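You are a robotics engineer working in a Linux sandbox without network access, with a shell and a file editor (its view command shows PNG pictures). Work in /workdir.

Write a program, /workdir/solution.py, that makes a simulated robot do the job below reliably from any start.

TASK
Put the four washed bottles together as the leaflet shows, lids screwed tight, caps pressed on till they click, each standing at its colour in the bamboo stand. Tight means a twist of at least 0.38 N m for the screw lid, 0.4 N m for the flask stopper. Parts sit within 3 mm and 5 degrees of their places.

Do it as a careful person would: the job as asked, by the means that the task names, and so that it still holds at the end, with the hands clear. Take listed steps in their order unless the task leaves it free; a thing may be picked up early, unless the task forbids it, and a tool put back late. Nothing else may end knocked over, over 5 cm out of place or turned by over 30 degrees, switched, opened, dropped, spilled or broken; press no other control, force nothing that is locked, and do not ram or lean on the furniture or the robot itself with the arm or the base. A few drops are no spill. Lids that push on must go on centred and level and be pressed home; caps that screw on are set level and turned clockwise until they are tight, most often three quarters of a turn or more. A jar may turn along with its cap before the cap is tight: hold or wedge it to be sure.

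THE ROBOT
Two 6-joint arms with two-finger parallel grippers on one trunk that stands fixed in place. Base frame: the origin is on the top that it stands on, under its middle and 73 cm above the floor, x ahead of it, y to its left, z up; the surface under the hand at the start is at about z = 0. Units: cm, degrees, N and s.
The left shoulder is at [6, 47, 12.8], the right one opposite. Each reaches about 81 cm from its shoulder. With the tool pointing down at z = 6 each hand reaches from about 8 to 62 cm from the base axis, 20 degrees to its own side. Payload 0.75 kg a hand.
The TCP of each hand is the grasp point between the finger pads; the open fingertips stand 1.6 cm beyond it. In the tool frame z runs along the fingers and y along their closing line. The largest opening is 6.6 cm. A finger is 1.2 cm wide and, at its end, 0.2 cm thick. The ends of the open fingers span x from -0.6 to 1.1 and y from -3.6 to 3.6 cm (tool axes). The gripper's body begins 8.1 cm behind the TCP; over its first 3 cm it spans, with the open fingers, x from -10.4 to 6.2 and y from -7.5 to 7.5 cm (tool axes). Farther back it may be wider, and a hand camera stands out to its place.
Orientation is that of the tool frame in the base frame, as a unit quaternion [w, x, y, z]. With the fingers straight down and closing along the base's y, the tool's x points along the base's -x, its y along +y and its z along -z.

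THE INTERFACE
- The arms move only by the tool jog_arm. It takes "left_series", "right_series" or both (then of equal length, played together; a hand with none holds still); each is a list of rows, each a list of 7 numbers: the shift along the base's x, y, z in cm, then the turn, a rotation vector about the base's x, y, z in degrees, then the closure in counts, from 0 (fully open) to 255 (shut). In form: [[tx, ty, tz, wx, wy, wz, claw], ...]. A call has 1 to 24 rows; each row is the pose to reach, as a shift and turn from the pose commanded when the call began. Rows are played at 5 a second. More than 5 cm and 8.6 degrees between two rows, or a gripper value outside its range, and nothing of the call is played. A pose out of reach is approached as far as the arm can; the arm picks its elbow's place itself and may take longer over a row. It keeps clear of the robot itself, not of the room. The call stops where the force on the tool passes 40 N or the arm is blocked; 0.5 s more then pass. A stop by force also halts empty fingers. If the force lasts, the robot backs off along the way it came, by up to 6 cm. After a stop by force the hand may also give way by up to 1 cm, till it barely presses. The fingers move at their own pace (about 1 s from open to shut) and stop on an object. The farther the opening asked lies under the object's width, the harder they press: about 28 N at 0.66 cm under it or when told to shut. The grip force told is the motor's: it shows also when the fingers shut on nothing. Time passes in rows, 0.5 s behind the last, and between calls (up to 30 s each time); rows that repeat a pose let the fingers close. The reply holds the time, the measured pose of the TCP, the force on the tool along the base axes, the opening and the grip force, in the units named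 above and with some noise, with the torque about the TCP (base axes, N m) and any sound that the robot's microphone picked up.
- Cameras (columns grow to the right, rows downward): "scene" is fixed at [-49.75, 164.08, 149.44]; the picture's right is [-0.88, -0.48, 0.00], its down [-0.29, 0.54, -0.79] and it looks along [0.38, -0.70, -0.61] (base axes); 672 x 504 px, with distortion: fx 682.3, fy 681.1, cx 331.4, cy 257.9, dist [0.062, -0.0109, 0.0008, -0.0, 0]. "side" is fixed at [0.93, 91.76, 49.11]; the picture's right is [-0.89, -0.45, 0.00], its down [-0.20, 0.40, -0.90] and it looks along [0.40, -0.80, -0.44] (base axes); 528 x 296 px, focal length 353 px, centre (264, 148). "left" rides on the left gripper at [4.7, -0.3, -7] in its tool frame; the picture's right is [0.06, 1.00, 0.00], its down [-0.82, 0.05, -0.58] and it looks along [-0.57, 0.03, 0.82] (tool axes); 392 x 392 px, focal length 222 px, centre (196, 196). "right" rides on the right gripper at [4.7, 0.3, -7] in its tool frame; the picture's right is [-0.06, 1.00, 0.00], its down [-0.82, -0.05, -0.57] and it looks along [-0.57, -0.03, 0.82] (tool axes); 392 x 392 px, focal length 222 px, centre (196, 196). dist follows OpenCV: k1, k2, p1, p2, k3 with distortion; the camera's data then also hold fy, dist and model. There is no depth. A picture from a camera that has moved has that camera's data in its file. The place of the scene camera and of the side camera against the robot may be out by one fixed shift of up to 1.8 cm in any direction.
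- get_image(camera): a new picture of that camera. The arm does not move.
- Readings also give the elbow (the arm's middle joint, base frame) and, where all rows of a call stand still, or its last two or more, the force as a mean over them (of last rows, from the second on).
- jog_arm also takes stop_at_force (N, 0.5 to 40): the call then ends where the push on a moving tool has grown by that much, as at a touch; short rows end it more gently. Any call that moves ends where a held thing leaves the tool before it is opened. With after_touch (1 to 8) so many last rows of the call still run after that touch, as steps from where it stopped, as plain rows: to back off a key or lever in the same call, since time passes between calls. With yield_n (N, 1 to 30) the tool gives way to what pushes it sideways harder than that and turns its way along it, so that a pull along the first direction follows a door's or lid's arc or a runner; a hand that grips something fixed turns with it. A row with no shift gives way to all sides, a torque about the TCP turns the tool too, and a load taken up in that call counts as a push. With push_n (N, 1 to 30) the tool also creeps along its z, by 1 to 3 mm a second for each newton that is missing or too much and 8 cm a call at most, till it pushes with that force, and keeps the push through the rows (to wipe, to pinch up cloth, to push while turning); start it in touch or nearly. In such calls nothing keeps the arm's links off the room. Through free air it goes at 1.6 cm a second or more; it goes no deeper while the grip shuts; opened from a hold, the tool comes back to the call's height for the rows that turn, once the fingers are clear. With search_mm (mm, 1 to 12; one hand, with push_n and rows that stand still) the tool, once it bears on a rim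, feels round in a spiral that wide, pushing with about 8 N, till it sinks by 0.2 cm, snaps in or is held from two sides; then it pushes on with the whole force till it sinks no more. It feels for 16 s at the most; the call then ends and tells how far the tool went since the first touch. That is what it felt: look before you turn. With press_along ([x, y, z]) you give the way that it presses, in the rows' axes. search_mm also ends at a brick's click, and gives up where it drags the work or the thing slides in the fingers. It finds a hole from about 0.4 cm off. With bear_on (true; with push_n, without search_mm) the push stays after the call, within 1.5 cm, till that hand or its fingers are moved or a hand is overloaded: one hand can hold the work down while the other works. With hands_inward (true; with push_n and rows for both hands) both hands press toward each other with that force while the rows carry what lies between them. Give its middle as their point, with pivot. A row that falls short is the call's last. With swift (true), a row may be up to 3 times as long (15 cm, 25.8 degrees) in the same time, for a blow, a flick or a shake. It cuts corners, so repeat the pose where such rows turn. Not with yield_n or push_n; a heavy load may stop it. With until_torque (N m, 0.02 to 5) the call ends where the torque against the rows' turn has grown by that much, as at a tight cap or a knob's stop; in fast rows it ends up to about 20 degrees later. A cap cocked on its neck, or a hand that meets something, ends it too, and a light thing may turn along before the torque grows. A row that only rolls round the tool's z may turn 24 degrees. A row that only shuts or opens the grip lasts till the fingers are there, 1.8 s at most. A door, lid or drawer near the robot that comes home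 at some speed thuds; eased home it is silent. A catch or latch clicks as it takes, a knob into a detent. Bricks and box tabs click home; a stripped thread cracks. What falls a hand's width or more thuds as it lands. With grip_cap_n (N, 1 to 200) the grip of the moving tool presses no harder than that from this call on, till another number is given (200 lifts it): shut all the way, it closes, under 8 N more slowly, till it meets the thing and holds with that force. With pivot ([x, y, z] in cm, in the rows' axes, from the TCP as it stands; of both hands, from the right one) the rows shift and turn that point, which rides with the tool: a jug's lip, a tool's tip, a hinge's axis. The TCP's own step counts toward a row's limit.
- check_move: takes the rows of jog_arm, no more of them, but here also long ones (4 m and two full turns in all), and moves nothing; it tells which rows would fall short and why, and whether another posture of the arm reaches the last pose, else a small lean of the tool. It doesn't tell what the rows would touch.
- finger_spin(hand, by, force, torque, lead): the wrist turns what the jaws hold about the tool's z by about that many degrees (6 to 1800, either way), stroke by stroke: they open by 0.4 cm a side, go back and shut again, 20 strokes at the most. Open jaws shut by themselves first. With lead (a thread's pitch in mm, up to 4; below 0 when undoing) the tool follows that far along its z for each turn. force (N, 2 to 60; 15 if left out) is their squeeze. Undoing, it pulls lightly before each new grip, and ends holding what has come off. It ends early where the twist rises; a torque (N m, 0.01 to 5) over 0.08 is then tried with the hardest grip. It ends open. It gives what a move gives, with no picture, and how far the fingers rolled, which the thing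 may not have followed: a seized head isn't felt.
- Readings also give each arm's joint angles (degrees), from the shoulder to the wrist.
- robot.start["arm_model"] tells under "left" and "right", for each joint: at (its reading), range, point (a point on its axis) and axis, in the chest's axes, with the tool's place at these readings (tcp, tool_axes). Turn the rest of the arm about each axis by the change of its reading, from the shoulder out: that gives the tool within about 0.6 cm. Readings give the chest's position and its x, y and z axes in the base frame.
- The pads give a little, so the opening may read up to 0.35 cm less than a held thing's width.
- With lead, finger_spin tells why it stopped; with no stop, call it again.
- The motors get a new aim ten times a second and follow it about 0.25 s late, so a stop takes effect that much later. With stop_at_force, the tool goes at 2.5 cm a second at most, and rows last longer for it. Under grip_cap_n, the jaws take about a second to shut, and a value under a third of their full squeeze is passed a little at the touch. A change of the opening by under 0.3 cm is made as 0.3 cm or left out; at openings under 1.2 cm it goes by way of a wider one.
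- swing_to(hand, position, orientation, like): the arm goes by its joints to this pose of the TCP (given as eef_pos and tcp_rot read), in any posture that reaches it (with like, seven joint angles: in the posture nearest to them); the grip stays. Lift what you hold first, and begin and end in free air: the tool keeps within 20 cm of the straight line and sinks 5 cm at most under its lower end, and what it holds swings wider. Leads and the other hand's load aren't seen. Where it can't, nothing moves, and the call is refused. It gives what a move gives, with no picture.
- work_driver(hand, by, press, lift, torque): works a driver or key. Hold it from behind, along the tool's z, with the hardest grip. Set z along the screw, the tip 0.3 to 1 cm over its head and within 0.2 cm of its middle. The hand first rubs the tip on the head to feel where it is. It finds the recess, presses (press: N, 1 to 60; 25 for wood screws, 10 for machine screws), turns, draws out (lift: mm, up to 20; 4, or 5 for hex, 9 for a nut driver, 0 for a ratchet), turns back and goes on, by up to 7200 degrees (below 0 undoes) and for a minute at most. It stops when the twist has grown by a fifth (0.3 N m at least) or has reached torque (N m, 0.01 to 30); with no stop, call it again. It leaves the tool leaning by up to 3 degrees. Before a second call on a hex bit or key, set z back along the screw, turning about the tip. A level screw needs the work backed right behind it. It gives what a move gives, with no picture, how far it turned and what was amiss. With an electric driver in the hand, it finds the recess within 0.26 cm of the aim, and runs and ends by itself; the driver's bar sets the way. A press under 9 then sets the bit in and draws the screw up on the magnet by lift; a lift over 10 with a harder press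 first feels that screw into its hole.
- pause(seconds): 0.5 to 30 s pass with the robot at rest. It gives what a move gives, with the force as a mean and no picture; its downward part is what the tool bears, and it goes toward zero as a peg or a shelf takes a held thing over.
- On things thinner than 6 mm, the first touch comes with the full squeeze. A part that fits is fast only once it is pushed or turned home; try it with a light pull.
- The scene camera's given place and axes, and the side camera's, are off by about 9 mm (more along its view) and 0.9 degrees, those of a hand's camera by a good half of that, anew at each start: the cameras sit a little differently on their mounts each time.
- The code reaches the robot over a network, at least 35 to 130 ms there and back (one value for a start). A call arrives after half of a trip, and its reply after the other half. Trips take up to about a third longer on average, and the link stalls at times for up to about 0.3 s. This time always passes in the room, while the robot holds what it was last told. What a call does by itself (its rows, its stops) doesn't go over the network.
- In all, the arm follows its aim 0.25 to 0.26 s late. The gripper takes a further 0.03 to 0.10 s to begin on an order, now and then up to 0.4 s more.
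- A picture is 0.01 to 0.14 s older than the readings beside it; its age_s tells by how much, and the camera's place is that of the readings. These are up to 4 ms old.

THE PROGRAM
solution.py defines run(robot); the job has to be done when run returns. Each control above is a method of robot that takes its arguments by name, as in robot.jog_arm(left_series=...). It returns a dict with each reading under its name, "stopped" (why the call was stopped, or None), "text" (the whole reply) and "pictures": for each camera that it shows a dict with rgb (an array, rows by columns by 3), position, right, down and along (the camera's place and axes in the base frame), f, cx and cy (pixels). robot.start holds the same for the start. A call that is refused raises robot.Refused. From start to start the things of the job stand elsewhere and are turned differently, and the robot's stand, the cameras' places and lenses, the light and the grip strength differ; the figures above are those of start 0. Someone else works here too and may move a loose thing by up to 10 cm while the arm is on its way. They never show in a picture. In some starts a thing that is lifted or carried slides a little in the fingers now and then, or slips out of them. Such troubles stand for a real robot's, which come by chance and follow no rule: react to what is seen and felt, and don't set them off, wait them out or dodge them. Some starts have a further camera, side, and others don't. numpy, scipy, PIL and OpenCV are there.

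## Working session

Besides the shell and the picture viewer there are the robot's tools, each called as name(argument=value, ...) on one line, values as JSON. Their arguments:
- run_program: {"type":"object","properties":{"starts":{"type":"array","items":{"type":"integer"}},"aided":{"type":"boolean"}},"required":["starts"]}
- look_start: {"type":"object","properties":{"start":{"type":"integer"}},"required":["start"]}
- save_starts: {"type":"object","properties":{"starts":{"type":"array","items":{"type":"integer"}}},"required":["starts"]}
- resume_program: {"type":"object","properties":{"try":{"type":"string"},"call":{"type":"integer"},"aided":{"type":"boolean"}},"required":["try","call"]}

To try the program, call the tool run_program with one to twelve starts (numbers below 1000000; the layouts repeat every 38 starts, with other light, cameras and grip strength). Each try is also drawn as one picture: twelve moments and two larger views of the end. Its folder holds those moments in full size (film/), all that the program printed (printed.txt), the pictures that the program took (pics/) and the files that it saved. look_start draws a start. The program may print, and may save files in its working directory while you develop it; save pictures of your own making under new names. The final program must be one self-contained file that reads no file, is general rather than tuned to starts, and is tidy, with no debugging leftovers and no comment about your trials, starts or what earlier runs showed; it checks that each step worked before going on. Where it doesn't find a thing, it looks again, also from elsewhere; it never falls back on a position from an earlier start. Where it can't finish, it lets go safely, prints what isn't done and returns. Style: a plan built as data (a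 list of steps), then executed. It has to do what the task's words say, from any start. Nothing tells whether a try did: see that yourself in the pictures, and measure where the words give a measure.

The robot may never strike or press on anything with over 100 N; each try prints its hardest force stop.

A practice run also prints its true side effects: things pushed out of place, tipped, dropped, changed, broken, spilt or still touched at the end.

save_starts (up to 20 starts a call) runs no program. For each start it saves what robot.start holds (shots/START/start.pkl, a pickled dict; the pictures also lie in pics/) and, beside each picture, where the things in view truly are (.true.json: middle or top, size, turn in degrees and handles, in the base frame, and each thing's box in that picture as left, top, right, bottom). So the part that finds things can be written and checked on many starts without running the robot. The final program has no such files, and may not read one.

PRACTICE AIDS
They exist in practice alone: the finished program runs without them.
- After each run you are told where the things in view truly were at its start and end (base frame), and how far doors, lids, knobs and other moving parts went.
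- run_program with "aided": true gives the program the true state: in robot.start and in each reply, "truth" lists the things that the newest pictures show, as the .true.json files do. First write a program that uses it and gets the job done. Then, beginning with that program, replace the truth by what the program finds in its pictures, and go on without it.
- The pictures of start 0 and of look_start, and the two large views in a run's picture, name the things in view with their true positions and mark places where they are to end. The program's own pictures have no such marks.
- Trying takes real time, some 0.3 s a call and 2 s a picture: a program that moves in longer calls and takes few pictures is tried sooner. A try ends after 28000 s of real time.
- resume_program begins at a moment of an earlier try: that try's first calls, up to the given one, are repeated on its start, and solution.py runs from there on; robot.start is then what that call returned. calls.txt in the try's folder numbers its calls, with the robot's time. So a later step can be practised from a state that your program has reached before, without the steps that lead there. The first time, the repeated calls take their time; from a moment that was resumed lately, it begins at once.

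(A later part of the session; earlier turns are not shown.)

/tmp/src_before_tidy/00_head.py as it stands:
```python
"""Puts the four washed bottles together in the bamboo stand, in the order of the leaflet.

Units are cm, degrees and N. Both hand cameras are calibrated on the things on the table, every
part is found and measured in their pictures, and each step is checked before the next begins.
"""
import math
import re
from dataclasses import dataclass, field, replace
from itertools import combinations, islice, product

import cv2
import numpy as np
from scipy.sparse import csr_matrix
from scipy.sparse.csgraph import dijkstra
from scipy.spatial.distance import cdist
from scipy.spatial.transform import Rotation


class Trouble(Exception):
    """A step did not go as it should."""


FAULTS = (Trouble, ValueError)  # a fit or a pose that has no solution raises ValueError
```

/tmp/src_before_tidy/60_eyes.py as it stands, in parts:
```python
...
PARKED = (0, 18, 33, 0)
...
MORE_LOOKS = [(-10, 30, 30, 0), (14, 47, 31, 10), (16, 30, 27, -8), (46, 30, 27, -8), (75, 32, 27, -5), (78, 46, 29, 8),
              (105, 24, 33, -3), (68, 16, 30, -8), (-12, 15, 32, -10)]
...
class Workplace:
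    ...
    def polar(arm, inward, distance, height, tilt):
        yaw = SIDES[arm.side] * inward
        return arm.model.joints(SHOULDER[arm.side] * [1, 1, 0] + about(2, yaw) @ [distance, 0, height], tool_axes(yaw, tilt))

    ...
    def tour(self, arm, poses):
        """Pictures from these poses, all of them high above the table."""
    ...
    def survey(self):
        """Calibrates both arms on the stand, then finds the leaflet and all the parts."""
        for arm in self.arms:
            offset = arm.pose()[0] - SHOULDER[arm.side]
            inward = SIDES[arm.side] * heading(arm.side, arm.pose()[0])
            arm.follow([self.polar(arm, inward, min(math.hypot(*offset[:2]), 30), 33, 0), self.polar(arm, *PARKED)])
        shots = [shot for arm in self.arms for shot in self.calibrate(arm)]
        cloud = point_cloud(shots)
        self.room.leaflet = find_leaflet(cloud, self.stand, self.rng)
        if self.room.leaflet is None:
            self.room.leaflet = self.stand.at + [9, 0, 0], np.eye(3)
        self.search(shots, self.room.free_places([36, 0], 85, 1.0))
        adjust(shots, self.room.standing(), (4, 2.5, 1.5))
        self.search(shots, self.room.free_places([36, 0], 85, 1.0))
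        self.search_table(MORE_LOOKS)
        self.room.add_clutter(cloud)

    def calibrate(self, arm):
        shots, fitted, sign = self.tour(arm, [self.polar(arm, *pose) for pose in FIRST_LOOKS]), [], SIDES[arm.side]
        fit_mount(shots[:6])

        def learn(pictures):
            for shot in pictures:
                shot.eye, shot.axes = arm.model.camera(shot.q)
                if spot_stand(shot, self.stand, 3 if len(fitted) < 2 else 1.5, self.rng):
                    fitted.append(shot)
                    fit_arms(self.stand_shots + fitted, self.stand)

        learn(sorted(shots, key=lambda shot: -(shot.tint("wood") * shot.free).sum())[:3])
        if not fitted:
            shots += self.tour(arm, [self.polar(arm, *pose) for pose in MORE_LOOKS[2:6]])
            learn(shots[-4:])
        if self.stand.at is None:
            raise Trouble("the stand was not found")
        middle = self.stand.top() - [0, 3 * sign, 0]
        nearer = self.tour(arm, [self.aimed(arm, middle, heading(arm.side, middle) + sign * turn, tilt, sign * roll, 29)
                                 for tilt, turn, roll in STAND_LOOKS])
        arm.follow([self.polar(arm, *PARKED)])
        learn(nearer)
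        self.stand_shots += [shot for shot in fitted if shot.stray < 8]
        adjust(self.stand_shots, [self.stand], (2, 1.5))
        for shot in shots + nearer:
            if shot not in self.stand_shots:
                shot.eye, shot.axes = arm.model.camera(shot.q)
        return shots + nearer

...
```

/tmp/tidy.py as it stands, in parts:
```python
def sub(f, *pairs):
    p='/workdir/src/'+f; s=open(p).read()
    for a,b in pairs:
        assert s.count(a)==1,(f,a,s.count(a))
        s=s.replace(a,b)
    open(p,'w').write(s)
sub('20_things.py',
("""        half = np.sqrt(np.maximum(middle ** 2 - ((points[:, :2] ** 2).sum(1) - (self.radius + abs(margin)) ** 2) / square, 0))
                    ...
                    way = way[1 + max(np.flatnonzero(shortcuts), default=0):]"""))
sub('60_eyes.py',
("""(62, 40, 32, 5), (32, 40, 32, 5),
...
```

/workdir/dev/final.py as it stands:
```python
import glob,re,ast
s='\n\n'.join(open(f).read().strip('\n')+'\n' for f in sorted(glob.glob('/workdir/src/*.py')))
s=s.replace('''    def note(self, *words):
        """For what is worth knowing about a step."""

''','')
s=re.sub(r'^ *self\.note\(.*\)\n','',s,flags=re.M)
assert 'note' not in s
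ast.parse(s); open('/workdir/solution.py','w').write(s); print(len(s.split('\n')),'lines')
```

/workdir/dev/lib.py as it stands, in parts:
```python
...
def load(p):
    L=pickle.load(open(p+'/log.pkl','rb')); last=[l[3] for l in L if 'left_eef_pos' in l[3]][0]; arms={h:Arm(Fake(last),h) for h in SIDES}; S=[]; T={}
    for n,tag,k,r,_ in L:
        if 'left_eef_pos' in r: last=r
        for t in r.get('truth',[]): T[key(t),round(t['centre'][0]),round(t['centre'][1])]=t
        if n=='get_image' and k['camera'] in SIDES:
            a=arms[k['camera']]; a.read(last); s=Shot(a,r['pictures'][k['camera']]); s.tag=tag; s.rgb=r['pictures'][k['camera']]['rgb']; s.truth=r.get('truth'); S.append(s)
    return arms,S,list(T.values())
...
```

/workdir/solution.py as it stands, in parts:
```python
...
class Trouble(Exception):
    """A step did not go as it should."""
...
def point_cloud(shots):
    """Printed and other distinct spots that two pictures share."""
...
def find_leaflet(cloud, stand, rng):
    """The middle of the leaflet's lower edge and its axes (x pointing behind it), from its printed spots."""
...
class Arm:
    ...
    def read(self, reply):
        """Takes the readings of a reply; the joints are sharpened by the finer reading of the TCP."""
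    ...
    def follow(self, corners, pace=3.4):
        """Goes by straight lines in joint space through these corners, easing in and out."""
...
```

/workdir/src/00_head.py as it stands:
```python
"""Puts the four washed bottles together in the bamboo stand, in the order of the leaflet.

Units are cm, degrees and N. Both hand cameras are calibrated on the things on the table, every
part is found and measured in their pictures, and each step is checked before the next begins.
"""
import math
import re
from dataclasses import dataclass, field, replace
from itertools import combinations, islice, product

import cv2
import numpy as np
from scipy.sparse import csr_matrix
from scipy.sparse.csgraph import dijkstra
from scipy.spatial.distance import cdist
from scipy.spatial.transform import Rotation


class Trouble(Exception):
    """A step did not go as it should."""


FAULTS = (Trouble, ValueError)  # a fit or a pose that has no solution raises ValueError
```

View /tmp/m.png

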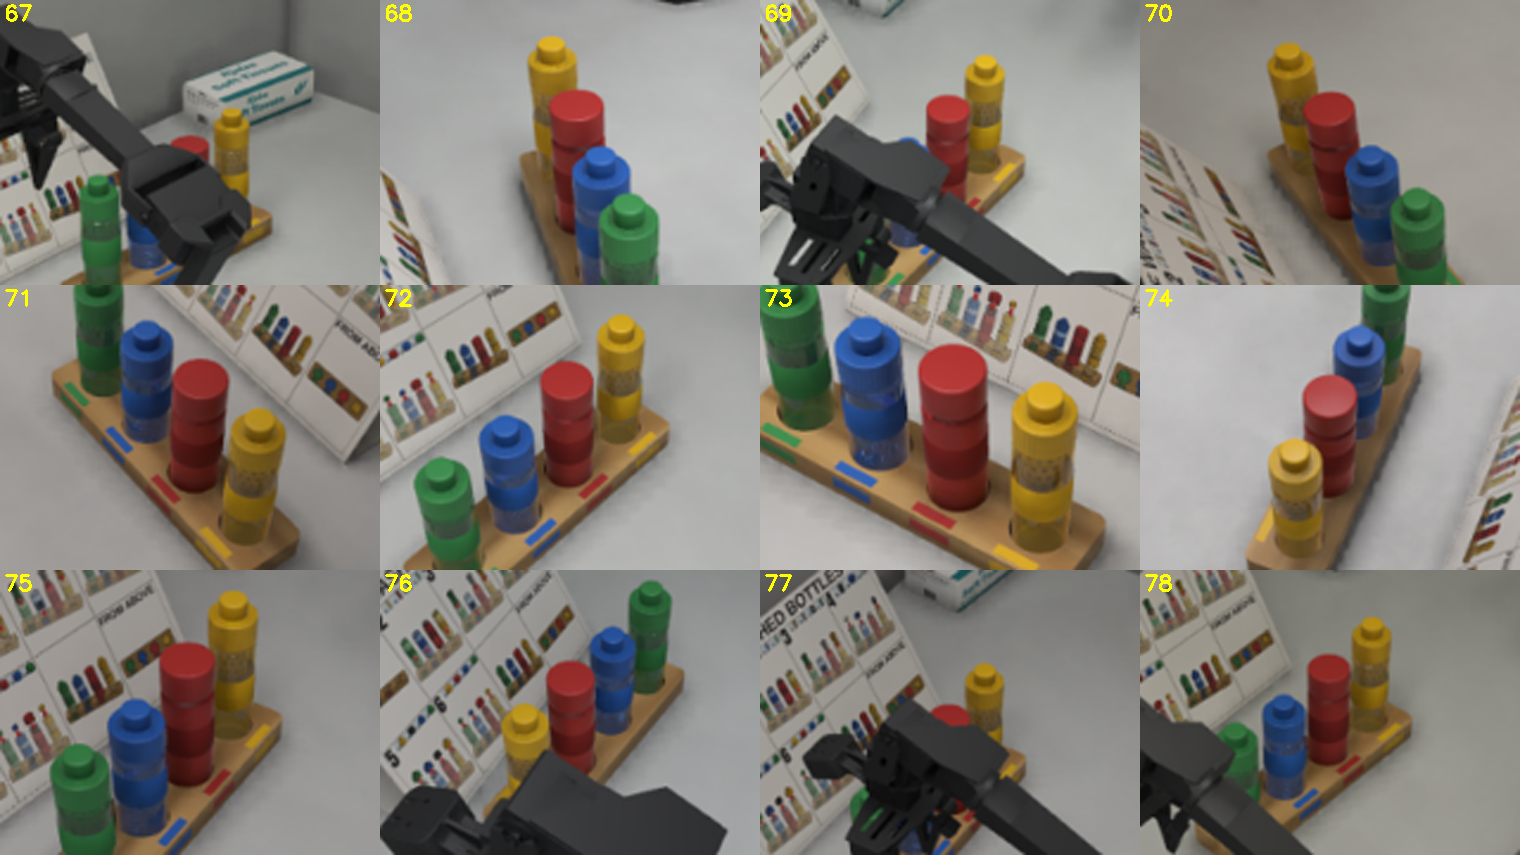

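```bash
cd /workdir; python3 dev/tw.py 037 | grep -E "^(68|69|78|67|73|74)"; grep -B6 -A5 TROUBLE runs/037_start68/notes.txt | cut -c1-130; n=$(grep TROUBLE runs/037_start68/notes.txt | awk '{print $1}'); awk -v n=$n '$1>=n-3 && $1<=n+2' runs/037_start68/log.txt | cut -c1-190; for s in 69 72; do grep -B3 -A4 TROUBLE runs/037_start$s/notes.txt | cut -c1-110; done
```

```text
67 yr a-6 t8 n2 0.68 w+0.00/+0.00 | sl a-36 t2 n6 0.84 w+0.00/+0.00 | bl a-43 t3 n9 0.70 w+0.00/+0.00 | gl a-53 t2 n8 0.72 w+0.00/-0.01
68 yl a-76 t26 n14 0.47 w+0.00/-0.05 | yl a-76 t22 n14 0.57 w+0.00/-0.05 | yl a-75 t22 n14 0.63 w+0.00/-0.03 | yl a-76 t22 n14 0.62 w+0.00/-0.05 | yl a-75 t22 n8 0.68 w+0.00/+0.00 | sl a-42 t2 n9 0.73 w+0.00/-0.03 | bl a-49 t2 n9 0.73 w+0.00/-0.05 | gl a-50 t2 n8 0.78 w+0.00/-0.05
69 yr a-16 t4 n5 0.87 w+0.00/+0.00 | sl a-61 t24 n14 0.58 w+0.00/-0.03 | sl a-62 t20 n14 0.62 w-0.01/-0.01 | sl a-62 t20 n7 0.75 w+0.00/+0.00 | bl a-49 t4 n7 0.67 w+0.00/+0.00 | gl a-58 t4 n5 0.72 w+0.00/+0.00
73 yr a3 t6 n2 0.77 w+0.00/+0.00 | sl a-60 t22 n14 0.52 w+0.00/+0.03 | sl a-60 t22 n14 0.75 w-0.02/-0.02 | bl a-46 t3 n8 0.73 w+0.00/+0.00 | gl a-54 t3 n3 0.73 w+0.00/+0.00
74 yr a-5 t3 n5 0.94 w+0.00/+0.00 | sl a-66 t18 n8 0.71 w+0.00/+0.00 | bl a-43 t3 n6 0.77 w+0.00/+0.00 | gl a-50 t3 n5 0.85 w+0.00/+0.00
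78 yr a-5 t1 n3 0.75 w+0.00/+0.01 | sl a-67 t28 n14 0.54 w+0.00/+0.01 | sl a-67 t27 n14 0.38 w+0.00/-0.01 | sl a-67 t23 n14 0.58 w-0.01/+0.00 | sl a-68 t23 n14 0.55 w-0.01/-0.02 | sl a-67 t23 n10 0.68 w+0.00/+0.00 | bl a-54 t4 n7 0.75 w+0.00/+0.00 | gl a-61 t4 n5 0.77 w+0.00/+0.00
 792 1111.3 measure green lid [0.02 -0.04 -0.14] 0.56 115.35 0.84 
 796 1120.4 run down green lid left 0.32 120 0.07 [-0.15 -0.06 -0.09]
 802 1130.7 measure green lid [0.03 0.06 -0.11] 0.56 115.66 0.84 
 806 1139.6 run down green lid left 0.22 120 0.11 [-0.16 -0.04 -0.15]
 812 1149.4 measure green lid [-0.02 -0.05 -0.13] 0.57 121.55 0.88 
   ! 816 stopped in row 7 (left hand): the held thing left the tool; the comman 
 816 1156.8 TROUBLE the left arm was stopped: stopped in row 7 (left hand): the held thing left the tool; the commanded pose is no
 821 1163.0 measure stand [-0.07 -0.09 -0.22] 0.64 85.66 0.94 
 823 1164.9 wedge 0.25 0.58 0.10 0.05 0.05 0.02 0.09 0.06 0.06 0.08 0.02 0.06 [-0.47 0.60 0.00]
 825 1166.1 measure infuser bottle [-0.07 0.12 -0.01] 0.00 15.00 1.00 
 825 1166.1 inspect green lid [0.10 0.15 -0.14] 0.80 0.64 0.93 
 827 1167.9 measure green lid [0.07 0.13 -0.11] 0.58 123.64 0.89 
813 t1150.9 jog_arm left rows 3 {} p [40.03, 28.08, 20.79] F [1.5, -0.7, 3.5] T [0.07, 0.11, 0.0] w 6.59 None 
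814 t1152.6 jog_arm left rows 5 {} p [39.9, 28.12, 17.59] F [1.1, -0.2, 1.9] T [0.1, 0.15, 0.02] w 6.59 None 
815 t1154.2 jog_arm left rows 1 {} p [39.92, 28.1, 17.53] F [1.0, 1.2, 8.1] T [-0.02, 0.38, 0.0] w 5.48 None 
816 t1156.8 jog_arm left rows 7 {'push_n': 12, 'press_along': [0.0, 0.0, -1.0]} p [37.25, 28.19, 16.22] F [-3.2, 2.3, 0.5] T [-0.04, -0.21, -0.01] w 4.0 stopped in row 7 (left hand): the hel
817 t1158.0 jog_arm left rows 1 {} p [37.22, 28.17, 16.22] F [-0.8, 1.2, 0.3] T [0.06, 0.05, 0.03] w 6.56 None 
818 t1159.7 jog_arm left rows 5 {} p [37.0, 28.03, 20.87] F [1.1, -0.8, -4.0] T [-0.05, -0.2, -0.02] w 6.56 None 
 129  169.2 measure filter bottle [-0.05 -0.05 -0.00] 0.54 119.99 0.73 
 130  171.0 gripped filter bottle 4.50 4.60 [-0.00 -0.01 -0.24]
   ! 131 stopped in row 4 (right hand): the held thing left the tool; the comma 
 131  172.9 TROUBLE the filter bottle slipped out of the fingers
 137  184.0 measure stand [-0.04 -0.09 -0.02] 0.69 60.90 0.81 
 140  191.1 search filter bottle [49.56 -19.40 0.00] [0.00 0.00 1.00] 0.30
 140  191.1 plan filter bottle 0.60 right 8.00 None
 142  193.2 measure filter bottle [-0.07 -0.03 -0.02] 0.58 105.85 0.79 
 100  140.2 measure tea flask [-0.01 0.01 0.04] 0.52 94.75 0.58 
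 101  142.1 gripped tea flask 4.10 4.20 [0.04 -0.02 -0.11]
   ! 102 stopped in row 4 (left hand): the held thing left the tool; the comman 
 102  144.2 TROUBLE the tea flask slipped out of the fingers
 107  154.3 measure stand [0.04 -0.03 0.02] 0.76 149.51 0.94 
 110  161.2 search tea flask [57.82 35.84 0.00] [0.00 0.00 1.00] 0.57
 110  161.2 plan tea flask 4.34 left 32.00 None
 112  164.1 measure tea flask [0.04 -0.01 0.00] 0.55 71.85 0.62 
```

```bash
cd /workdir; python3 - <<'E'
import glob,pickle,numpy as np
F=glob.glob('runs/*/state_00.pkl'); n=0
for f in F:
    L=pickle.load(open(f,'rb'))['room'][0]
    if L is None or np.array_equal(L[1],np.eye(3)): print('fallback',f)
print(len(F))
exec(open('/tmp/tidy.py').read().split("sub('20_things.py'")[0])
sub('60_eyes.py',('''        cloud = point_cloud(shots)
        self.room.leaflet = find_leaflet(cloud, self.stand, self.rng)
        if self.room.leaflet is None:
            self.room.leaflet = self.stand.at + [9, 0, 0], np.eye(3)
''','''        cloud = self.locate_leaflet(shots)
'''),('''    def calibrate(self, arm):
''','''    def locate_leaflet(self, shots):
        """Finds the leaflet, if need be with more pictures. Returns all the spots that were seen in space."""
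        for arm in [None, *self.arms]:
            if arm:
                shots = shots + self.tour(arm, [self.polar(arm, *pose) for pose in MORE_LOOKS[2:6]])
                arm.follow([self.polar(arm, *PARKED)])
            cloud = point_cloud(shots)
            self.room.leaflet = find_leaflet(cloud, self.stand, self.rng)
            if self.room.leaflet is not None:
                return cloud
        raise Trouble("the leaflet was not found")

    def calibrate(self, arm):
        """Fits an arm's errors to pictures of its fingers and of the stand. Returns these pictures."""
'''))
E
python3 dev/final.py; grep -nE '#|"""' solution.py | grep -iE "trial|start|run |earlier|try|tried|debug|test" | cut -c1-150; grep -nE "open\(|pickle|truth|import os" solution.py; awk 'length>120' solution.py | wc -l; tail -22 solution.py
```

```text
54
2285 lines
26:# --------------------------------------------------------------------------- geometry
1271:        """Poses that a way from start to goal may lead through: over its ends, near them, and all over the table."""
1719:        """Grips a part on the table at a point of its axis, and lifts it. False if it has to be tried anew."""
1869:THREAD_START = 0.8  # how far a lid sinks over its neck before it is turned
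1877:# Offsets (in the direction of its swing, and across that) at which a part is tried on its opening.
2020:        """Looks whether a part that was put in earlier is still there, and puts it in again if it has come off."""
0
        for arm in self.arms:
            try:
                self.free_hand(arm)
                self.travel(arm, self.polar(arm, *PARKED))
            except FAULTS as trouble:
                print(f"Trouble: {trouble}.")


def run(robot):
    job, steps = Job(robot), list(PLAN)
    try:
        job.survey()
        while steps:
            job.carry_out(steps[0])
            steps.pop(0)
    except FAULTS as trouble:
        print(f"Stopping: {trouble}.")
    job.finish()
    for step in steps:
        print(f"Not done: {step.action} {step.part} ({step.base}).")
    if not steps:
        print("All steps are done.")
```

run_program(starts=[79,80,81,82,83,84,85,86,87,88,89,90])

```text
start 79: the program ran to its end; ended at 1082 s after 891 calls; force stops 0; side effects: none; picture: runs/038_start79/film.png
truly, at the start (base frame, cm): bamboo bottle stand middle [36.9, 5.4, 1.7], turned 86.0 degrees; infuser bottle middle [52.0, 33.8, 8.0], turned 2.0 degrees; fruit basket middle [24.9, 8.4, 4.9], turned -18.0 degrees; pip sieve middle [7.6, 24.6, 1.3], turned -79.0 degrees; mixer bottle middle [50.1, -35.8, 7.5], turned 65.0 degrees; wire mixing ball middle [17.7, 13.9, 1.8], turned -157.0 degrees; strainer middle [34.4, -31.3, 1.3], turned -88.0 degrees; tea flask middle [22.4, 60.2, 8.3], turned -37.0 degrees; tea basket middle [28.5, 39.9, 3.6], turned 18.0 degrees; filter bottle middle [44.8, -19.7, 8.5], turned -96.0 degrees; filter holder middle [61.8, 41.2, 4.1], turned 105.0 degrees; carbon filter middle [36.9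, -21.7, 2.6], turned -49.0 degrees; screw lid middle [15.7, -9.6, 2.3], turned -108.0 degrees; spout cap middle [19.7, 24.7, 1.0], turned -73.0 degrees; screw lid middle [41.0, 33.7, 2.2], turned -150.0 degrees; spout cap middle [27.3, 1.3, 1.0], turned 116.0 degrees
truly, at the end (base frame, cm): bamboo bottle stand middle [36.9, 5.4, 1.7], turned 86.0 degrees; infuser bottle middle [35.7, -8.1, 8.8], turned -44.0 degrees; fruit basket middle [35.6, -8.2, 13.2], turned -37.0 degrees; pip sieve middle [35.6, -8.2, 18.4], turned -50.0 degrees; mixer bottle middle [36.4, 0.9, 8.3], turned 108.0 degrees; wire mixing ball middle [36.4, 0.2, 3.0], turned -35.0 degrees; strainer middle [36.3, 0.9, 15.7], turned -59.0 degrees; tea flask middle [36.9, 10.0, 9.1], turned -127.0 degrees; tea basket middle [36.8, 10.1, 14.9], turned -16.0 degrees; filter bottle middle [37.5, 19.0, 9.3], turned -32.0 degrees; filter holder middle [37.5, 18.9, 14.9], turned 58.0 degrees; carbon filter middle [37.6, 18.8, 18.0], turned 14.0 degrees; screw lid middle [15.7, -9.6, 2.3], turned -108.0 degrees; spout cap middle [19.7, 24.7, 1.0], turned -73.0 degrees; screw lid middle [41.0, 33.7, 2.2], turned -150.0 degrees; spout cap middle [27.3, 1.3, 1.0], turned 116.0 degrees
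Trouble: the yellow lid does not go in.
The yellow lid is not seen to sit right.
Trouble: the yellow lid is not seen on its bottle.
Trouble: the yellow lid was not found.
Trouble: the yellow lid was not found.
Trouble: the yellow lid was not found.
Trouble: the yellow lid was not found.
Stopping: gave up on the yellow lid.
Not done: screw yellow lid (filter bottle).
Not done: recheck tea basket (tea flask).
Not done: screw stopper (tea flask).
Not done: recheck strainer (mixer bottle).
Not done: screw blue lid (mixer bottle).
Not done: recheck pip sieve (fruit basket).
Not done: screw green lid (infuser bottle).
Not done: click yellow cap (yellow lid).
Not done: click red cup (stopper).
Not done: click blue cap (blue lid).
Not done: click green cap (green lid).

start 80: the program ran to its end; ended at 1177 s after 854 calls; force stops 0; side effects: none; picture: runs/038_start80/film.png
truly, at the start (base frame, cm): bamboo bottle stand middle [38.5, 2.8, 1.7], turned -91.0 degrees; infuser bottle middle [39.3, 38.3, 8.0], turned -176.0 degrees; fruit basket middle [39.7, -47.7, 4.9], turned 3.0 degrees; pip sieve middle [23.0, 1.7, 1.3], turned 57.0 degrees; mixer bottle middle [51.4, -37.9, 7.5], turned -154.0 degrees; wire mixing ball middle [45.8, 25.4, 1.8], turned -24.0 degrees; strainer middle [11.2, -10.5, 1.3], turned -9.0 degrees; tea flask middle [19.0, 26.0, 8.3], turned 72.0 degrees; tea basket middle [58.0, 38.8, 3.6], turned -149.0 degrees; filter bottle middle [40.2, -23.9, 8.5], turned 133.0 degrees; filter holder middle [49.0, 15.2, 4.1], turned 114.0 degrees; carbon filter middle [40.0, -33.6, 2.6], turned 180.0 degrees; screw lid middle [30.5, -27.0, 2.3], turned -105.0 degrees; spout cap middle [32.1, 32.8, 1.0], turned -108.0 degrees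; screw lid middle [20.3, 35.2, 2.2], turned -120.0 degrees; spout cap middle [25.1, -6.2, 1.0], turned -70.0 degrees
truly, at the end (base frame, cm): bamboo bottle stand middle [38.5, 2.8, 1.7], turned -91.0 degrees; infuser bottle middle [39.0, 16.2, 8.8], turned 111.0 degrees; fruit basket middle [39.1, 16.2, 13.2], turned 73.0 degrees; pip sieve middle [39.2, 16.2, 18.3], turned 39.0 degrees; mixer bottle middle [39.0, 7.2, 8.3], turned 161.0 degrees; wire mixing ball middle [38.6, 7.9, 3.0], turned -84.0 degrees; strainer middle [39.1, 7.2, 15.7], turned -85.0 degrees; tea flask middle [38.9, -1.7, 9.1], turned -24.0 degrees; tea basket middle [38.9, -1.8, 14.9], turned 49.0 degrees; filter bottle middle [38.5, -10.8, 9.3], turned 113.0 degrees; filter holder middle [38.5, -10.8, 14.9], turned 6.0 degrees; screw lid middle [39.0, 16.2, 17.8], turned -176.0 degrees; spout cap middle [39.0, 16.2, 19.6], turned -120.0 degrees; screw lid middle [39.0, 7.2, 16.7], turned 57.0 degrees; spout cap middle [39.0, 7.2, 18.4], turned -49.0 degrees; flask stopper middle [38.9, -1.7, 17.4], turned -100.0 degrees
All steps are done.

start 81: the program ran to its end; ended at 1089 s after 818 calls; force stops 0; side effects: none; picture: runs/038_start81/film.png
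truly, at the start (base frame, cm): bamboo bottle stand middle [35.0, 4.2, 1.7], turned -94.0 degrees; infuser bottle middle [48.3, 30.8, 8.0], turned -109.0 degrees; fruit basket middle [36.2, -41.4, 4.9], turned 174.0 degrees; pip sieve middle [22.8, 8.5, 1.3], turned 51.0 degrees; mixer bottle middle [53.7, -37.5, 7.5], turned 148.0 degrees; wire mixing ball middle [47.7, 20.1, 1.8], turned -133.0 degrees; strainer middle [33.0, -34.2, 1.3], turned 8.0 degrees; tea flask middle [39.5, 40.0, 8.3], turned 124.0 degrees; tea basket middle [52.3, 41.3, 3.6], turned -90.0 degrees; filter bottle middle [61.1, -23.6, 8.5], turned -170.0 degrees; filter holder middle [10.9, 22.4, 4.1], turned -167.0 degrees; carbon filter middle [34.7, -22.5, 2.6], turned -53.0 degrees; screw lid middle [43.0, -29.5, 2.3], turned -116.0 degrees; spout cap middle [13.9, 12.8, 1.0], turned -30.0 degrees; screw lid middle [27.6, 35.7, 2.2], turned -18.0 degrees; spout cap middle [13.8, 0.9, 1.0], turned 64.0 degrees
truly, at the end (base frame, cm): bamboo bottle stand middle [35.0, 4.2, 1.7], turned -94.0 degrees; infuser bottle middle [36.2, 17.7, 8.8], turned 158.0 degrees; fruit basket middle [36.2, 17.6, 13.2], turned -166.0 degrees; pip sieve middle [36.2, 17.7, 18.3], turned -15.0 degrees; mixer bottle middle [35.6, 8.7, 8.3], turned 135.0 degrees; wire mixing ball middle [35.3, 8.9, 3.1], turned 173.0 degrees; strainer middle [35.6, 8.7, 15.7], turned -17.0 degrees; tea flask middle [35.1, -0.3, 9.1], turned -50.0 degrees; tea basket middle [35.1, -0.3, 14.9], turned 81.0 degrees; filter bottle middle [34.5, -9.4, 9.3], turned 179.0 degrees; filter holder middle [34.4, -9.3, 14.9], turned 116.0 degrees; carbon filter middle [34.5, -9.3, 18.0], turned -86.0 degrees; screw lid middle [36.2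, 17.7, 17.8], turned 150.0 degrees; spout cap middle [36.2, 17.7, 19.6], turned 2.0 degrees; screw lid middle [35.6, 8.7, 16.7], turned 167.0 degrees; spout cap middle [35.6, 8.7, 18.4], turned 109.0 degrees
All steps are done.

start 82: the program ran to its end; ended at 1212 s after 879 calls; force stops 0; side effects: none; picture: runs/038_start82/film.png
truly, at the start (base frame, cm): bamboo bottle stand middle [42.8, 15.3, 1.7], turned -95.0 degrees; infuser bottle middle [49.9, 44.3, 8.0], turned -77.0 degrees; fruit basket middle [16.9, -18.8, 4.9], turned 23.0 degrees; pip sieve middle [25.3, 8.4, 1.3], turned 97.0 degrees; mixer bottle middle [41.7, -26.4, 7.5], turned 93.0 degrees; wire mixing ball middle [15.6, 19.3, 1.8], turned 131.0 degrees; strainer middle [57.7, -21.1, 1.3], turned -77.0 degrees; tea flask middle [45.4, 55.4, 8.3], turned -145.0 degrees; tea basket middle [66.0, 41.4, 3.6], turned -163.0 degrees; filter bottle middle [49.2, -14.3, 8.5], turned -30.0 degrees; filter holder middle [33.2, 45.8, 4.1], turned -51.0 degrees; carbon filter middle [31.9, -26.6, 2.6], turned -6.0 degrees; screw lid middle [33.5, -18.7, 2.3], turned -14.0 degrees; spout cap middle [23.9, 22.2, 1.0], turned -97.0 degrees; screw lid middle [22.8, 40.1, 2.2], turned -130.0 degrees; spout cap middle [28.0, -1.5, 1.0], turned -108.0 degrees
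truly, at the end (base frame, cm): bamboo bottle stand middle [42.7, 15.2, 1.7], turned -96.0 degrees; infuser bottle middle [44.2, 28.6, 8.8], turned -140.0 degrees; fruit basket middle [44.2, 28.6, 13.2], turned 37.0 degrees; pip sieve middle [44.2, 28.6, 18.3], turned 95.0 degrees; mixer bottle middle [43.3, 19.7, 8.3], turned 100.0 degrees; wire mixing ball middle [42.8, 20.0, 3.1], turned 93.0 degrees; strainer middle [43.4, 19.8, 15.7], turned -58.0 degrees; tea flask middle [42.5, 10.7, 9.1], turned 45.0 degrees; tea basket middle [42.5, 10.6, 14.9], turned 91.0 degrees; filter bottle middle [41.6, 1.7, 9.3], turned -74.0 degrees; filter holder middle [41.6, 1.8, 14.9], turned -164.0 degrees; carbon filter middle [41.5, 1.9, 18.0], turned -54.0 degrees; screw lid middle [44.2, 28.6, 17.8], turned -108.0 degrees; spout cap middle [44.2, 28.6, 19.6], turned -70.0 degrees; screw lid middle [43.3, 19.7, 16.7], turned 46.0 degrees; spout cap middle [43.3, 19.7, 18.4], turned -80.0 degrees
All steps are done.

start 83: the program ran to its end; ended at 1098 s after 808 calls; force stops 0; side effects: none; picture: runs/038_start83/film.png
truly, at the start (base frame, cm): bamboo bottle stand middle [37.3, -16.5, 1.7], turned -96.0 degrees; infuser bottle middle [49.0, 18.2, 8.0], turned 151.0 degrees; fruit basket middle [24.3, -53.6, 4.9], turned -67.0 degrees; pip sieve middle [23.0, 7.3, 1.3], turned -91.0 degrees; mixer bottle middle [44.2, -48.9, 7.5], turned -31.0 degrees; wire mixing ball middle [24.5, -9.1, 1.8], turned -33.0 degrees; strainer middle [13.9, -29.4, 1.3], turned 177.0 degrees; tea flask middle [58.2, 15.4, 8.3], turned 21.0 degrees; tea basket middle [12.9, 23.2, 3.6], turned 56.0 degrees; filter bottle middle [53.9, -44.5, 8.5], turned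 -97.0 degrees; filter holder middle [66.4, 19.8, 4.1], turned 109.0 degrees; carbon filter middle [40.6, -62.1, 2.6], turned -96.0 degrees; screw lid middle [34.4, -46.0, 2.3], turned -109.0 degrees; spout cap middle [35.2, 12.3, 1.0], turned -116.0 degrees; screw lid middle [32.6, 20.2, 2.2], turned -21.0 degrees; spout cap middle [24.4, -29.2, 1.0], turned 8.0 degrees
truly, at the end (base frame, cm): bamboo bottle stand middle [37.4, -16.5, 1.7], turned -96.0 degrees; infuser bottle middle [39.1, -3.1, 8.8], turned 104.0 degrees; fruit basket middle [39.1, -3.2, 13.2], turned -20.0 degrees; pip sieve middle [39.1, -3.2, 18.3], turned -134.0 degrees; mixer bottle middle [38.0, -12.1, 8.3], turned -92.0 degrees; wire mixing ball middle [37.9, -11.4, 3.0], turned -178.0 degrees; strainer middle [38.0, -12.1, 15.7], turned 40.0 degrees; tea flask middle [37.0, -21.0, 9.1], turned 177.0 degrees; tea basket middle [37.0, -21.1, 14.9], turned -121.0 degrees; filter bottle middle [36.0, -30.0, 9.3], turned -115.0 degrees; filter holder middle [36.0, -29.9, 14.9], turned -25.0 degrees; carbon filter middle [35.9, -29.9, 18.0], turned -88.0 degrees; screw lid middle [39.1, -3.1, 17.8], turned -179.0 degrees; spout cap middle [39.1, -3.1, 19.6], turned -125.0 degrees; screw lid middle [38.0, -12.1, 16.7], turned 92.0 degrees; spout cap middle [38.0, -12.1, 18.4], turned -2.0 degrees
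All steps are done.

start 84: the program ran to its end; ended at 1133 s after 841 calls; force stops 0; side effects: none; picture: runs/038_start84/film.png
truly, at the start (base frame, cm): bamboo bottle stand middle [42.3, 15.6, 1.7], turned -97.0 degrees; infuser bottle middle [46.6, 39.3, 8.0], turned -11.0 degrees; fruit basket middle [19.0, -9.8, 4.9], turned -173.0 degrees; pip sieve middle [37.5, 39.3, 1.3], turned 79.0 degrees; mixer bottle middle [44.9, -22.7, 7.5], turned 84.0 degrees; wire mixing ball middle [15.6, 25.7, 1.8], turned 167.0 degrees; strainer middle [41.7, -9.8, 1.3], turned 51.0 degrees; tea flask middle [49.4, 67.3, 8.3], turned 168.0 degrees; tea basket middle [41.5, 60.7, 3.6], turned 63.0 degrees; filter bottle middle [54.8, -15.4, 8.5], turned 119.0 degrees; filter holder middle [70.5, 42.8, 4.1], turned -140.0 degrees; carbon filter middle [10.6, -14.0, 2.6], turned -149.0 degrees; screw lid middle [35.9, -22.4, 2.3], turned -158.0 degrees; spout cap middle [29.6, 37.4, 1.0], turned -60.0 degrees; screw lid middle [32.4, 47.5, 2.2], turned 50.0 degrees; spout cap middle [26.7, 7.7, 1.0], turned -127.0 degrees
truly, at the end (base frame, cm): bamboo bottle stand middle [42.3, 15.5, 1.7], turned -97.0 degrees; infuser bottle middle [44.2, 28.9, 8.8], turned -75.0 degrees; pip sieve middle [44.2, 28.8, 18.3], turned 12.0 degrees; mixer bottle middle [43.3, 19.9, 8.3], turned 84.0 degrees; strainer middle [43.4, 20.0, 15.7], turned 68.0 degrees; tea flask middle [42.2, 11.0, 9.1], turned -4.0 degrees; tea basket middle [42.1, 10.9, 14.9], turned -106.0 degrees; filter bottle middle [41.1, 2.1, 9.3], turned 62.0 degrees; filter holder middle [41.1, 2.2, 14.9], turned 123.0 degrees; carbon filter middle [41.1, 2.3, 18.0], turned -168.0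 degrees; screw lid middle [44.2, 28.9, 17.8], turned 133.0 degrees; spout cap middle [44.2, 28.9, 19.6], turned -67.0 degrees; screw lid middle [43.3, 19.9, 16.7], turned -148.0 degrees; spout cap middle [43.3, 19.9, 18.4], turned -103.0 degrees; flask stopper middle [42.2, 11.0, 17.4], turned -49.0 degrees; flask cup middle [42.2, 11.0, 17.7], turned 35.0 degrees
Trouble: the infuser bottle slipped out of the fingers.
All steps are done.

start 85: the program ran to its end; ended at 1240 s after 894 calls; force stops 0; side effects: none; picture: runs/038_start85/film.png
truly, at the start (base frame, cm): bamboo bottle stand middle [41.2, 11.0, 1.7], turned -97.0 degrees; infuser bottle middle [51.5, 50.2, 8.0], turned 120.0 degrees; fruit basket middle [28.6, 6.9, 4.9], turned -118.0 degrees; pip sieve middle [18.0, 6.7, 1.3], turned -54.0 degrees; mixer bottle middle [52.8, -23.4, 7.5], turned 21.0 degrees; wire mixing ball middle [18.2, 26.5, 1.8], turned 0.0 degrees; strainer middle [36.3, -22.8, 1.3], turned -150.0 degrees; tea flask middle [67.4, 54.7, 8.3], turned 152.0 degrees; tea basket middle [24.7, 21.8, 3.6], turned -157.0 degrees; filter bottle middle [53.8, -9.1, 8.5], turned 99.0 degrees; filter holder middle [69.3, 43.4, 4.1], turned 74.0 degrees; carbon filter middle [51.4, -33.6, 2.6], turned -68.0 degrees; screw lid middle [43.9, -13.2, 2.3], turned 4.0 degrees; spout cap middle [31.3, 38.3, 1.0], turned -79.0 degrees; screw lid middle [42.0, 36.9, 2.2], turned -116.0 degrees; spout cap middle [36.4, -11.6, 1.0], turned -64.0 degrees
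truly, at the end (base frame, cm): bamboo bottle stand middle [41.3, 11.0, 1.7], turned -97.0 degrees; infuser bottle middle [43.1, 24.3, 8.8], turned -2.0 degrees; fruit basket middle [43.0, 24.2, 13.2], turned -176.0 degrees; pip sieve middle [43.0, 24.3, 18.3], turned -105.0 degrees; mixer bottle middle [42.1, 15.5, 8.3], turned 20.0 degrees; wire mixing ball middle [42.8, 15.8, 3.0], turned 140.0 degrees; strainer middle [42.1, 15.5, 15.7], turned -172.0 degrees; tea flask middle [41.1, 6.5, 9.1], turned 14.0 degrees; tea basket middle [41.2, 6.5, 14.9], turned 127.0 degrees; filter bottle middle [40.0, -2.6, 9.3], turned 61.0 degrees; filter holder middle [40.0, -2.6, 14.9], turned 15.0 degrees; carbon filter middle [40.0, -2.6, 18.0], turned -83.0 degrees; screw lid middle [43.1, 24.3, 17.8], turned -131.0 degrees; spout cap middle [43.1, 24.3, 19.6], turned -92.0 degrees; screw lid middle [42.1, 15.5, 16.7], turned 5.0 degrees; spout cap middle [42.1, 15.5, 18.4], turned -2.0 degrees
All steps are done.

start 86: the program ran to its end; ended at 1085 s after 819 calls; force stops 0; side effects: none; picture: runs/038_start86/film.png
truly, at the start (base frame, cm): bamboo bottle stand middle [39.5, 15.0, 1.7], turned -90.0 degrees; infuser bottle middle [47.9, 41.8, 8.0], turned -113.0 degrees; fruit basket middle [23.6, -0.9, 4.9], turned 72.0 degrees; pip sieve middle [44.6, -12.4, 1.3], turned 65.0 degrees; mixer bottle middle [64.0, -17.6, 7.5], turned -59.0 degrees; wire mixing ball middle [28.0, 29.8, 1.8], turned 21.0 degrees; strainer middle [27.8, -37.6, 1.3], turned -84.0 degrees; tea flask middle [50.4, 59.4, 8.3], turned -4.0 degrees; tea basket middle [23.5, 18.2, 3.6], turned -19.0 degrees; filter bottle middle [48.8, -4.7, 8.5], turned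 -99.0 degrees; filter holder middle [42.0, 59.2, 4.1], turned -29.0 degrees; carbon filter middle [51.2, -24.9, 2.6], turned 86.0 degrees; screw lid middle [31.4, -17.0, 2.3], turned -79.0 degrees; spout cap middle [14.6, 25.3, 1.0], turned -132.0 degrees; screw lid middle [40.6, 50.4, 2.2], turned -2.0 degrees; spout cap middle [30.7, 7.5, 1.0], turned 180.0 degrees
truly, at the end (base frame, cm): bamboo bottle stand middle [39.5, 15.0, 1.7], turned -90.0 degrees; infuser bottle middle [39.7, 28.4, 8.8], turned -177.0 degrees; fruit basket middle [39.7, 28.5, 13.2], turned 69.0 degrees; pip sieve middle [39.6, 28.5, 18.3], turned 93.0 degrees; mixer bottle middle [39.8, 19.4, 8.3], turned -45.0 degrees; wire mixing ball middle [39.3, 19.1, 3.1], turned 70.0 degrees; tea flask middle [39.8, 10.5, 9.1], turned -111.0 degrees; tea basket middle [39.8, 10.6, 14.9], turned -57.0 degrees; filter bottle middle [39.9, 1.4, 9.3], turned 179.0 degrees; filter holder middle [39.9, 1.4, 14.9], turned 160.0 degrees; carbon filter middle [40.0, 1.4, 18.0], turned 23.0 degrees; screw lid middle [39.7, 28.4, 17.8], turned -175.0 degrees; spout cap middle [39.7, 28.4, 19.6], turned -92.0 degrees; screw lid middle [39.8, 19.4, 16.7], turned 157.0 degrees; spout cap middle [39.8, 19.4, 18.4], turned -175.0 degrees; flask stopper middle [39.8, 10.5, 17.4], turned -125.0 degrees
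Trouble: the tea flask slipped out of the fingers.
All steps are done.

start 87: the program ran to its end; ended at 1083 s after 803 calls; force stops 0; side effects: none; picture: runs/038_start87/film.png
truly, at the start (base frame, cm): bamboo bottle stand middle [43.3, 11.1, 1.7], turned 80.0 degrees; infuser bottle middle [44.9, 37.9, 8.0], turned -15.0 degrees; fruit basket middle [41.9, -13.4, 4.9], turned 97.0 degrees; pip sieve middle [26.4, 7.9, 1.3], turned 58.0 degrees; mixer bottle middle [52.0, -27.7, 7.5], turned 108.0 degrees; wire mixing ball middle [29.9, 18.3, 1.8], turned 174.0 degrees; strainer middle [43.3, -30.5, 1.3], turned -35.0 degrees; tea flask middle [66.8, 50.0, 8.3], turned -132.0 degrees; tea basket middle [31.1, 39.2, 3.6], turned 142.0 degrees; filter bottle middle [56.1, -18.6, 8.5], turned 37.0 degrees; filter holder middle [55.3, 51.6, 4.1], turned -45.0 degrees; carbon filter middle [28.5, -27.4, 2.6], turned -174.0 degrees; screw lid middle [32.4, -15.8, 2.3], turned 13.0 degrees; spout cap middle [31.1, 27.4, 1.0], turned -131.0 degrees; screw lid middle [20.9, 44.4, 2.2], turned -55.0 degrees; spout cap middle [20.0, 10.3, 1.0], turned 71.0 degrees
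truly, at the end (base frame, cm): bamboo bottle stand middle [43.3, 11.1, 1.7], turned 80.0 degrees; infuser bottle middle [40.7, -2.3, 8.8], turned -120.0 degrees; fruit basket middle [40.6, -2.3, 13.1], turned 44.0 degrees; pip sieve middle [40.7, -2.3, 18.3], turned -24.0 degrees; mixer bottle middle [42.4, 6.7, 8.3], turned 35.0 degrees; wire mixing ball middle [42.0, 7.1, 3.0], turned -115.0 degrees; strainer middle [42.4, 6.7, 15.7], turned -112.0 degrees; tea flask middle [43.8, 15.5, 9.1], turned 147.0 degrees; tea basket middle [43.8, 15.4, 14.9], turned 79.0 degrees; filter bottle middle [45.4, 24.4, 9.3], turned 78.0 degrees; filter holder middle [45.4, 24.4, 14.9], turned -120.0 degrees; carbon filter middle [45.5, 24.4, 18.0], turned -142.0 degrees; screw lid middle [40.7, -2.3, 17.8], turned -135.0 degrees; spout cap middle [40.7, -2.3, 19.6], turned -148.0 degrees; screw lid middle [42.4, 6.7, 16.7], turned -168.0 degrees; spout cap middle [42.4, 6.7, 18.4], turned 92.0 degrees
All steps are done.

start 88: the program ran to its end; ended at 1175 s after 819 calls; force stops 0; side effects: none; picture: runs/038_start88/film.png
truly, at the start (base frame, cm): bamboo bottle stand middle [42.1, 3.0, 1.7], turned -98.0 degrees; infuser bottle middle [54.8, 38.4, 8.0], turned 9.0 degrees; fruit basket middle [36.8, -23.1, 4.9], turned 99.0 degrees; pip sieve middle [23.8, 5.7, 1.3], turned 73.0 degrees; mixer bottle middle [53.4, -42.6, 7.5], turned 6.0 degrees; wire mixing ball middle [30.1, 42.7, 1.8], turned 37.0 degrees; strainer middle [35.9, -36.1, 1.3], turned -93.0 degrees; tea flask middle [64.3, 39.6, 8.3], turned 56.0 degrees; tea basket middle [11.5, 32.1, 3.6], turned -66.0 degrees; filter bottle middle [50.5, -25.1, 8.5], turned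 43.0 degrees; filter holder middle [14.2, 13.1, 4.1], turned -116.0 degrees; carbon filter middle [16.7, -36.0, 2.6], turned -98.0 degrees; screw lid middle [27.6, -23.2, 2.3], turned -68.0 degrees; spout cap middle [21.2, 14.5, 1.0], turned -116.0 degrees; screw lid middle [40.1, 43.6, 2.2], turned 150.0 degrees; spout cap middle [22.1, -3.8, 1.0], turned 95.0 degrees
truly, at the end (base frame, cm): bamboo bottle stand middle [42.1, 3.0, 1.7], turned -98.0 degrees; infuser bottle middle [44.1, 16.2, 8.8], turned -70.0 degrees; fruit basket middle [44.1, 16.1, 13.2], turned 123.0 degrees; pip sieve middle [44.2, 16.1, 18.3], turned 50.0 degrees; mixer bottle middle [43.1, 7.4, 8.3], turned -7.0 degrees; wire mixing ball middle [43.7, 7.8, 3.0], turned -93.0 degrees; strainer middle [43.2, 7.4, 15.7], turned -120.0 degrees; tea flask middle [41.9, -1.5, 9.1], turned -53.0 degrees; tea basket middle [41.9, -1.5, 14.9], turned 9.0 degrees; filter bottle middle [40.6, -10.5, 9.3], turned 20.0 degrees; filter holder middle [40.5, -10.5, 14.9], turned 163.0 degrees; screw lid middle [44.1, 16.2, 17.8], turned -179.0 degrees; spout cap middle [44.1, 16.2, 19.6], turned -86.0 degrees; screw lid middle [43.1, 7.4, 16.7], turned -54.0 degrees; spout cap middle [43.1, 7.4, 18.4], turned 120.0 degrees; flask stopper middle [41.9, -1.5, 17.4], turned 5.0 degrees
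All steps are done.

start 89: the program ran to its end; ended at 1127 s after 804 calls; force stops 0; side effects: none; picture: runs/038_start89/film.png
truly, at the start (base frame, cm): bamboo bottle stand middle [43.9, 13.6, 1.7], turned -95.0 degrees; infuser bottle middle [45.8, 39.9, 8.0], turned -158.0 degrees; fruit basket middle [45.0, -31.6, 4.9], turned 131.0 degrees; pip sieve middle [32.8, 21.0, 1.3], turned -25.0 degrees; mixer bottle middle [58.8, -22.1, 7.5], turned -7.0 degrees; wire mixing ball middle [45.5, 50.7, 1.8], turned -9.0 degrees; strainer middle [29.3, -24.0, 1.3], turned 55.0 degrees; tea flask middle [58.4, 47.3, 8.3], turned -137.0 degrees; tea basket middle [14.9, 21.5, 3.6], turned -129.0 degrees; filter bottle middle [55.6, -13.7, 8.5], turned 174.0 degrees; filter holder middle [27.3, 60.7, 4.1], turned -175.0 degrees; carbon filter middle [27.1, -33.8, 2.6], turned -5.0 degrees; screw lid middle [31.4, -11.2, 2.3], turned -123.0 degrees; spout cap middle [23.3, 31.3, 1.0], turned 23.0 degrees; screw lid middle [32.3, 42.3, 2.2], turned 31.0 degrees; spout cap middle [22.1, -2.8, 1.0], turned 141.0 degrees
truly, at the end (base frame, cm): bamboo bottle stand middle [43.9, 13.6, 1.7], turned -95.0 degrees; infuser bottle middle [45.5, 27.0, 8.8], turned 135.0 degrees; fruit basket middle [45.5, 27.1, 13.2], turned -179.0 degrees; pip sieve middle [45.5, 27.0, 18.3], turned -29.0 degrees; mixer bottle middle [44.7, 18.1, 8.3], turned 15.0 degrees; wire mixing ball middle [43.9, 18.0, 3.0], turned 2.0 degrees; strainer middle [44.7, 18.0, 15.7], turned 66.0 degrees; tea flask middle [43.9, 9.1, 9.1], turned 66.0 degrees; tea basket middle [43.9, 9.0, 14.9], turned 145.0 degrees; filter bottle middle [43.1, 0.1, 9.3], turned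 134.0 degrees; filter holder middle [43.0, 0.1, 14.9], turned 43.0 degrees; carbon filter middle [42.9, 0.1, 18.0], turned -42.0 degrees; screw lid middle [45.5, 27.0, 17.8], turned 131.0 degrees; spout cap middle [45.5, 27.0, 19.6], turned 38.0 degrees; screw lid middle [44.7, 18.1, 16.7], turned -152.0 degrees; spout cap middle [44.7, 18.1, 18.4], turned 177.0 degrees
All steps are done.

start 90: the program ran to its end; ended at 1144 s after 795 calls; force stops 0; side effects: none; picture: runs/038_start90/film.png
truly, at the start (base frame, cm): bamboo bottle stand middle [30.8, 2.5, 1.7], turned -89.0 degrees; infuser bottle middle [45.3, 33.1, 8.0], turned -95.0 degrees; fruit basket middle [2.2, -21.5, 4.9], turned -160.0 degrees; pip sieve middle [8.9, 6.5, 1.3], turned 46.0 degrees; mixer bottle middle [49.3, -26.7, 7.5], turned 155.0 degrees; wire mixing ball middle [1.9, 31.2, 1.8], turned -27.0 degrees; strainer middle [22.5, -35.4, 1.3], turned -94.0 degrees; tea flask middle [29.2, 28.0, 8.3], turned 159.0 degrees; tea basket middle [18.8, 3.8, 3.6], turned 135.0 degrees; filter bottle middle [31.9, -23.6, 8.5], turned -147.0 degrees; filter holder middle [50.8, 52.2, 4.1], turned -163.0 degrees; carbon filter middle [9.4, -13.6, 2.6], turned -102.0 degrees; screw lid middle [22.3, -25.8, 2.3], turned -24.0 degrees; spout cap middle [16.0, 15.9, 1.0], turned -94.0 degrees; screw lid middle [3.8, 21.0, 2.2], turned 140.0 degrees; spout cap middle [15.6, -3.7, 1.0], turned -65.0 degrees
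truly, at the end (base frame, cm): bamboo bottle stand middle [30.8, 2.5, 1.7], turned -89.0 degrees; infuser bottle middle [30.9, 15.9, 8.8], turned -175.0 degrees; fruit basket middle [30.9, 15.9, 13.2], turned 151.0 degrees; pip sieve middle [30.9, 15.8, 18.3], turned -44.0 degrees; mixer bottle middle [31.1, 7.0, 8.3], turned 113.0 degrees; wire mixing ball middle [31.0, 7.7, 3.0], turned 159.0 degrees; strainer middle [31.1, 6.9, 15.7], turned 155.0 degrees; tea flask middle [31.1, -2.1, 9.1], turned 45.0 degrees; tea basket middle [31.0, -2.1, 14.9], turned 27.0 degrees; filter bottle middle [31.4, -11.1, 9.3], turned -178.0 degrees; filter holder middle [31.4, -11.0, 14.9], turned 84.0 degrees; carbon filter middle [31.4, -11.0, 18.0], turned -157.0 degrees; screw lid middle [30.9, 15.9, 17.8], turned -111.0 degrees; spout cap middle [30.9, 15.9, 19.6], turned -71.0 degrees; screw lid middle [31.1, 7.0, 16.7], turned 12.0 degrees; spout cap middle [31.1, 7.0, 18.4], turned -44.0 degrees
All steps are done.
```

```bash
cd /workdir; cp solution.py /workdir/dev/final_v1.py; ls runs/038_start79/film | tr '\n' ' '; ls runs/038_start79/pics/*.png | wc -l; python3 - <<'E'
import cv2
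im=cv2.imread('/workdir/runs/038_start79/film.png'); cv2.imwrite('/tmp/m.png',im[600:])
E
```

```text
00_0s.png 01_37s.png 02_79s.png 03_121s.png 04_177s.png 05_244s.png 06_381s.png 07_523s.png 08_680s.png 09_796s.png 10_930s.png 11_1082s.png 305
```

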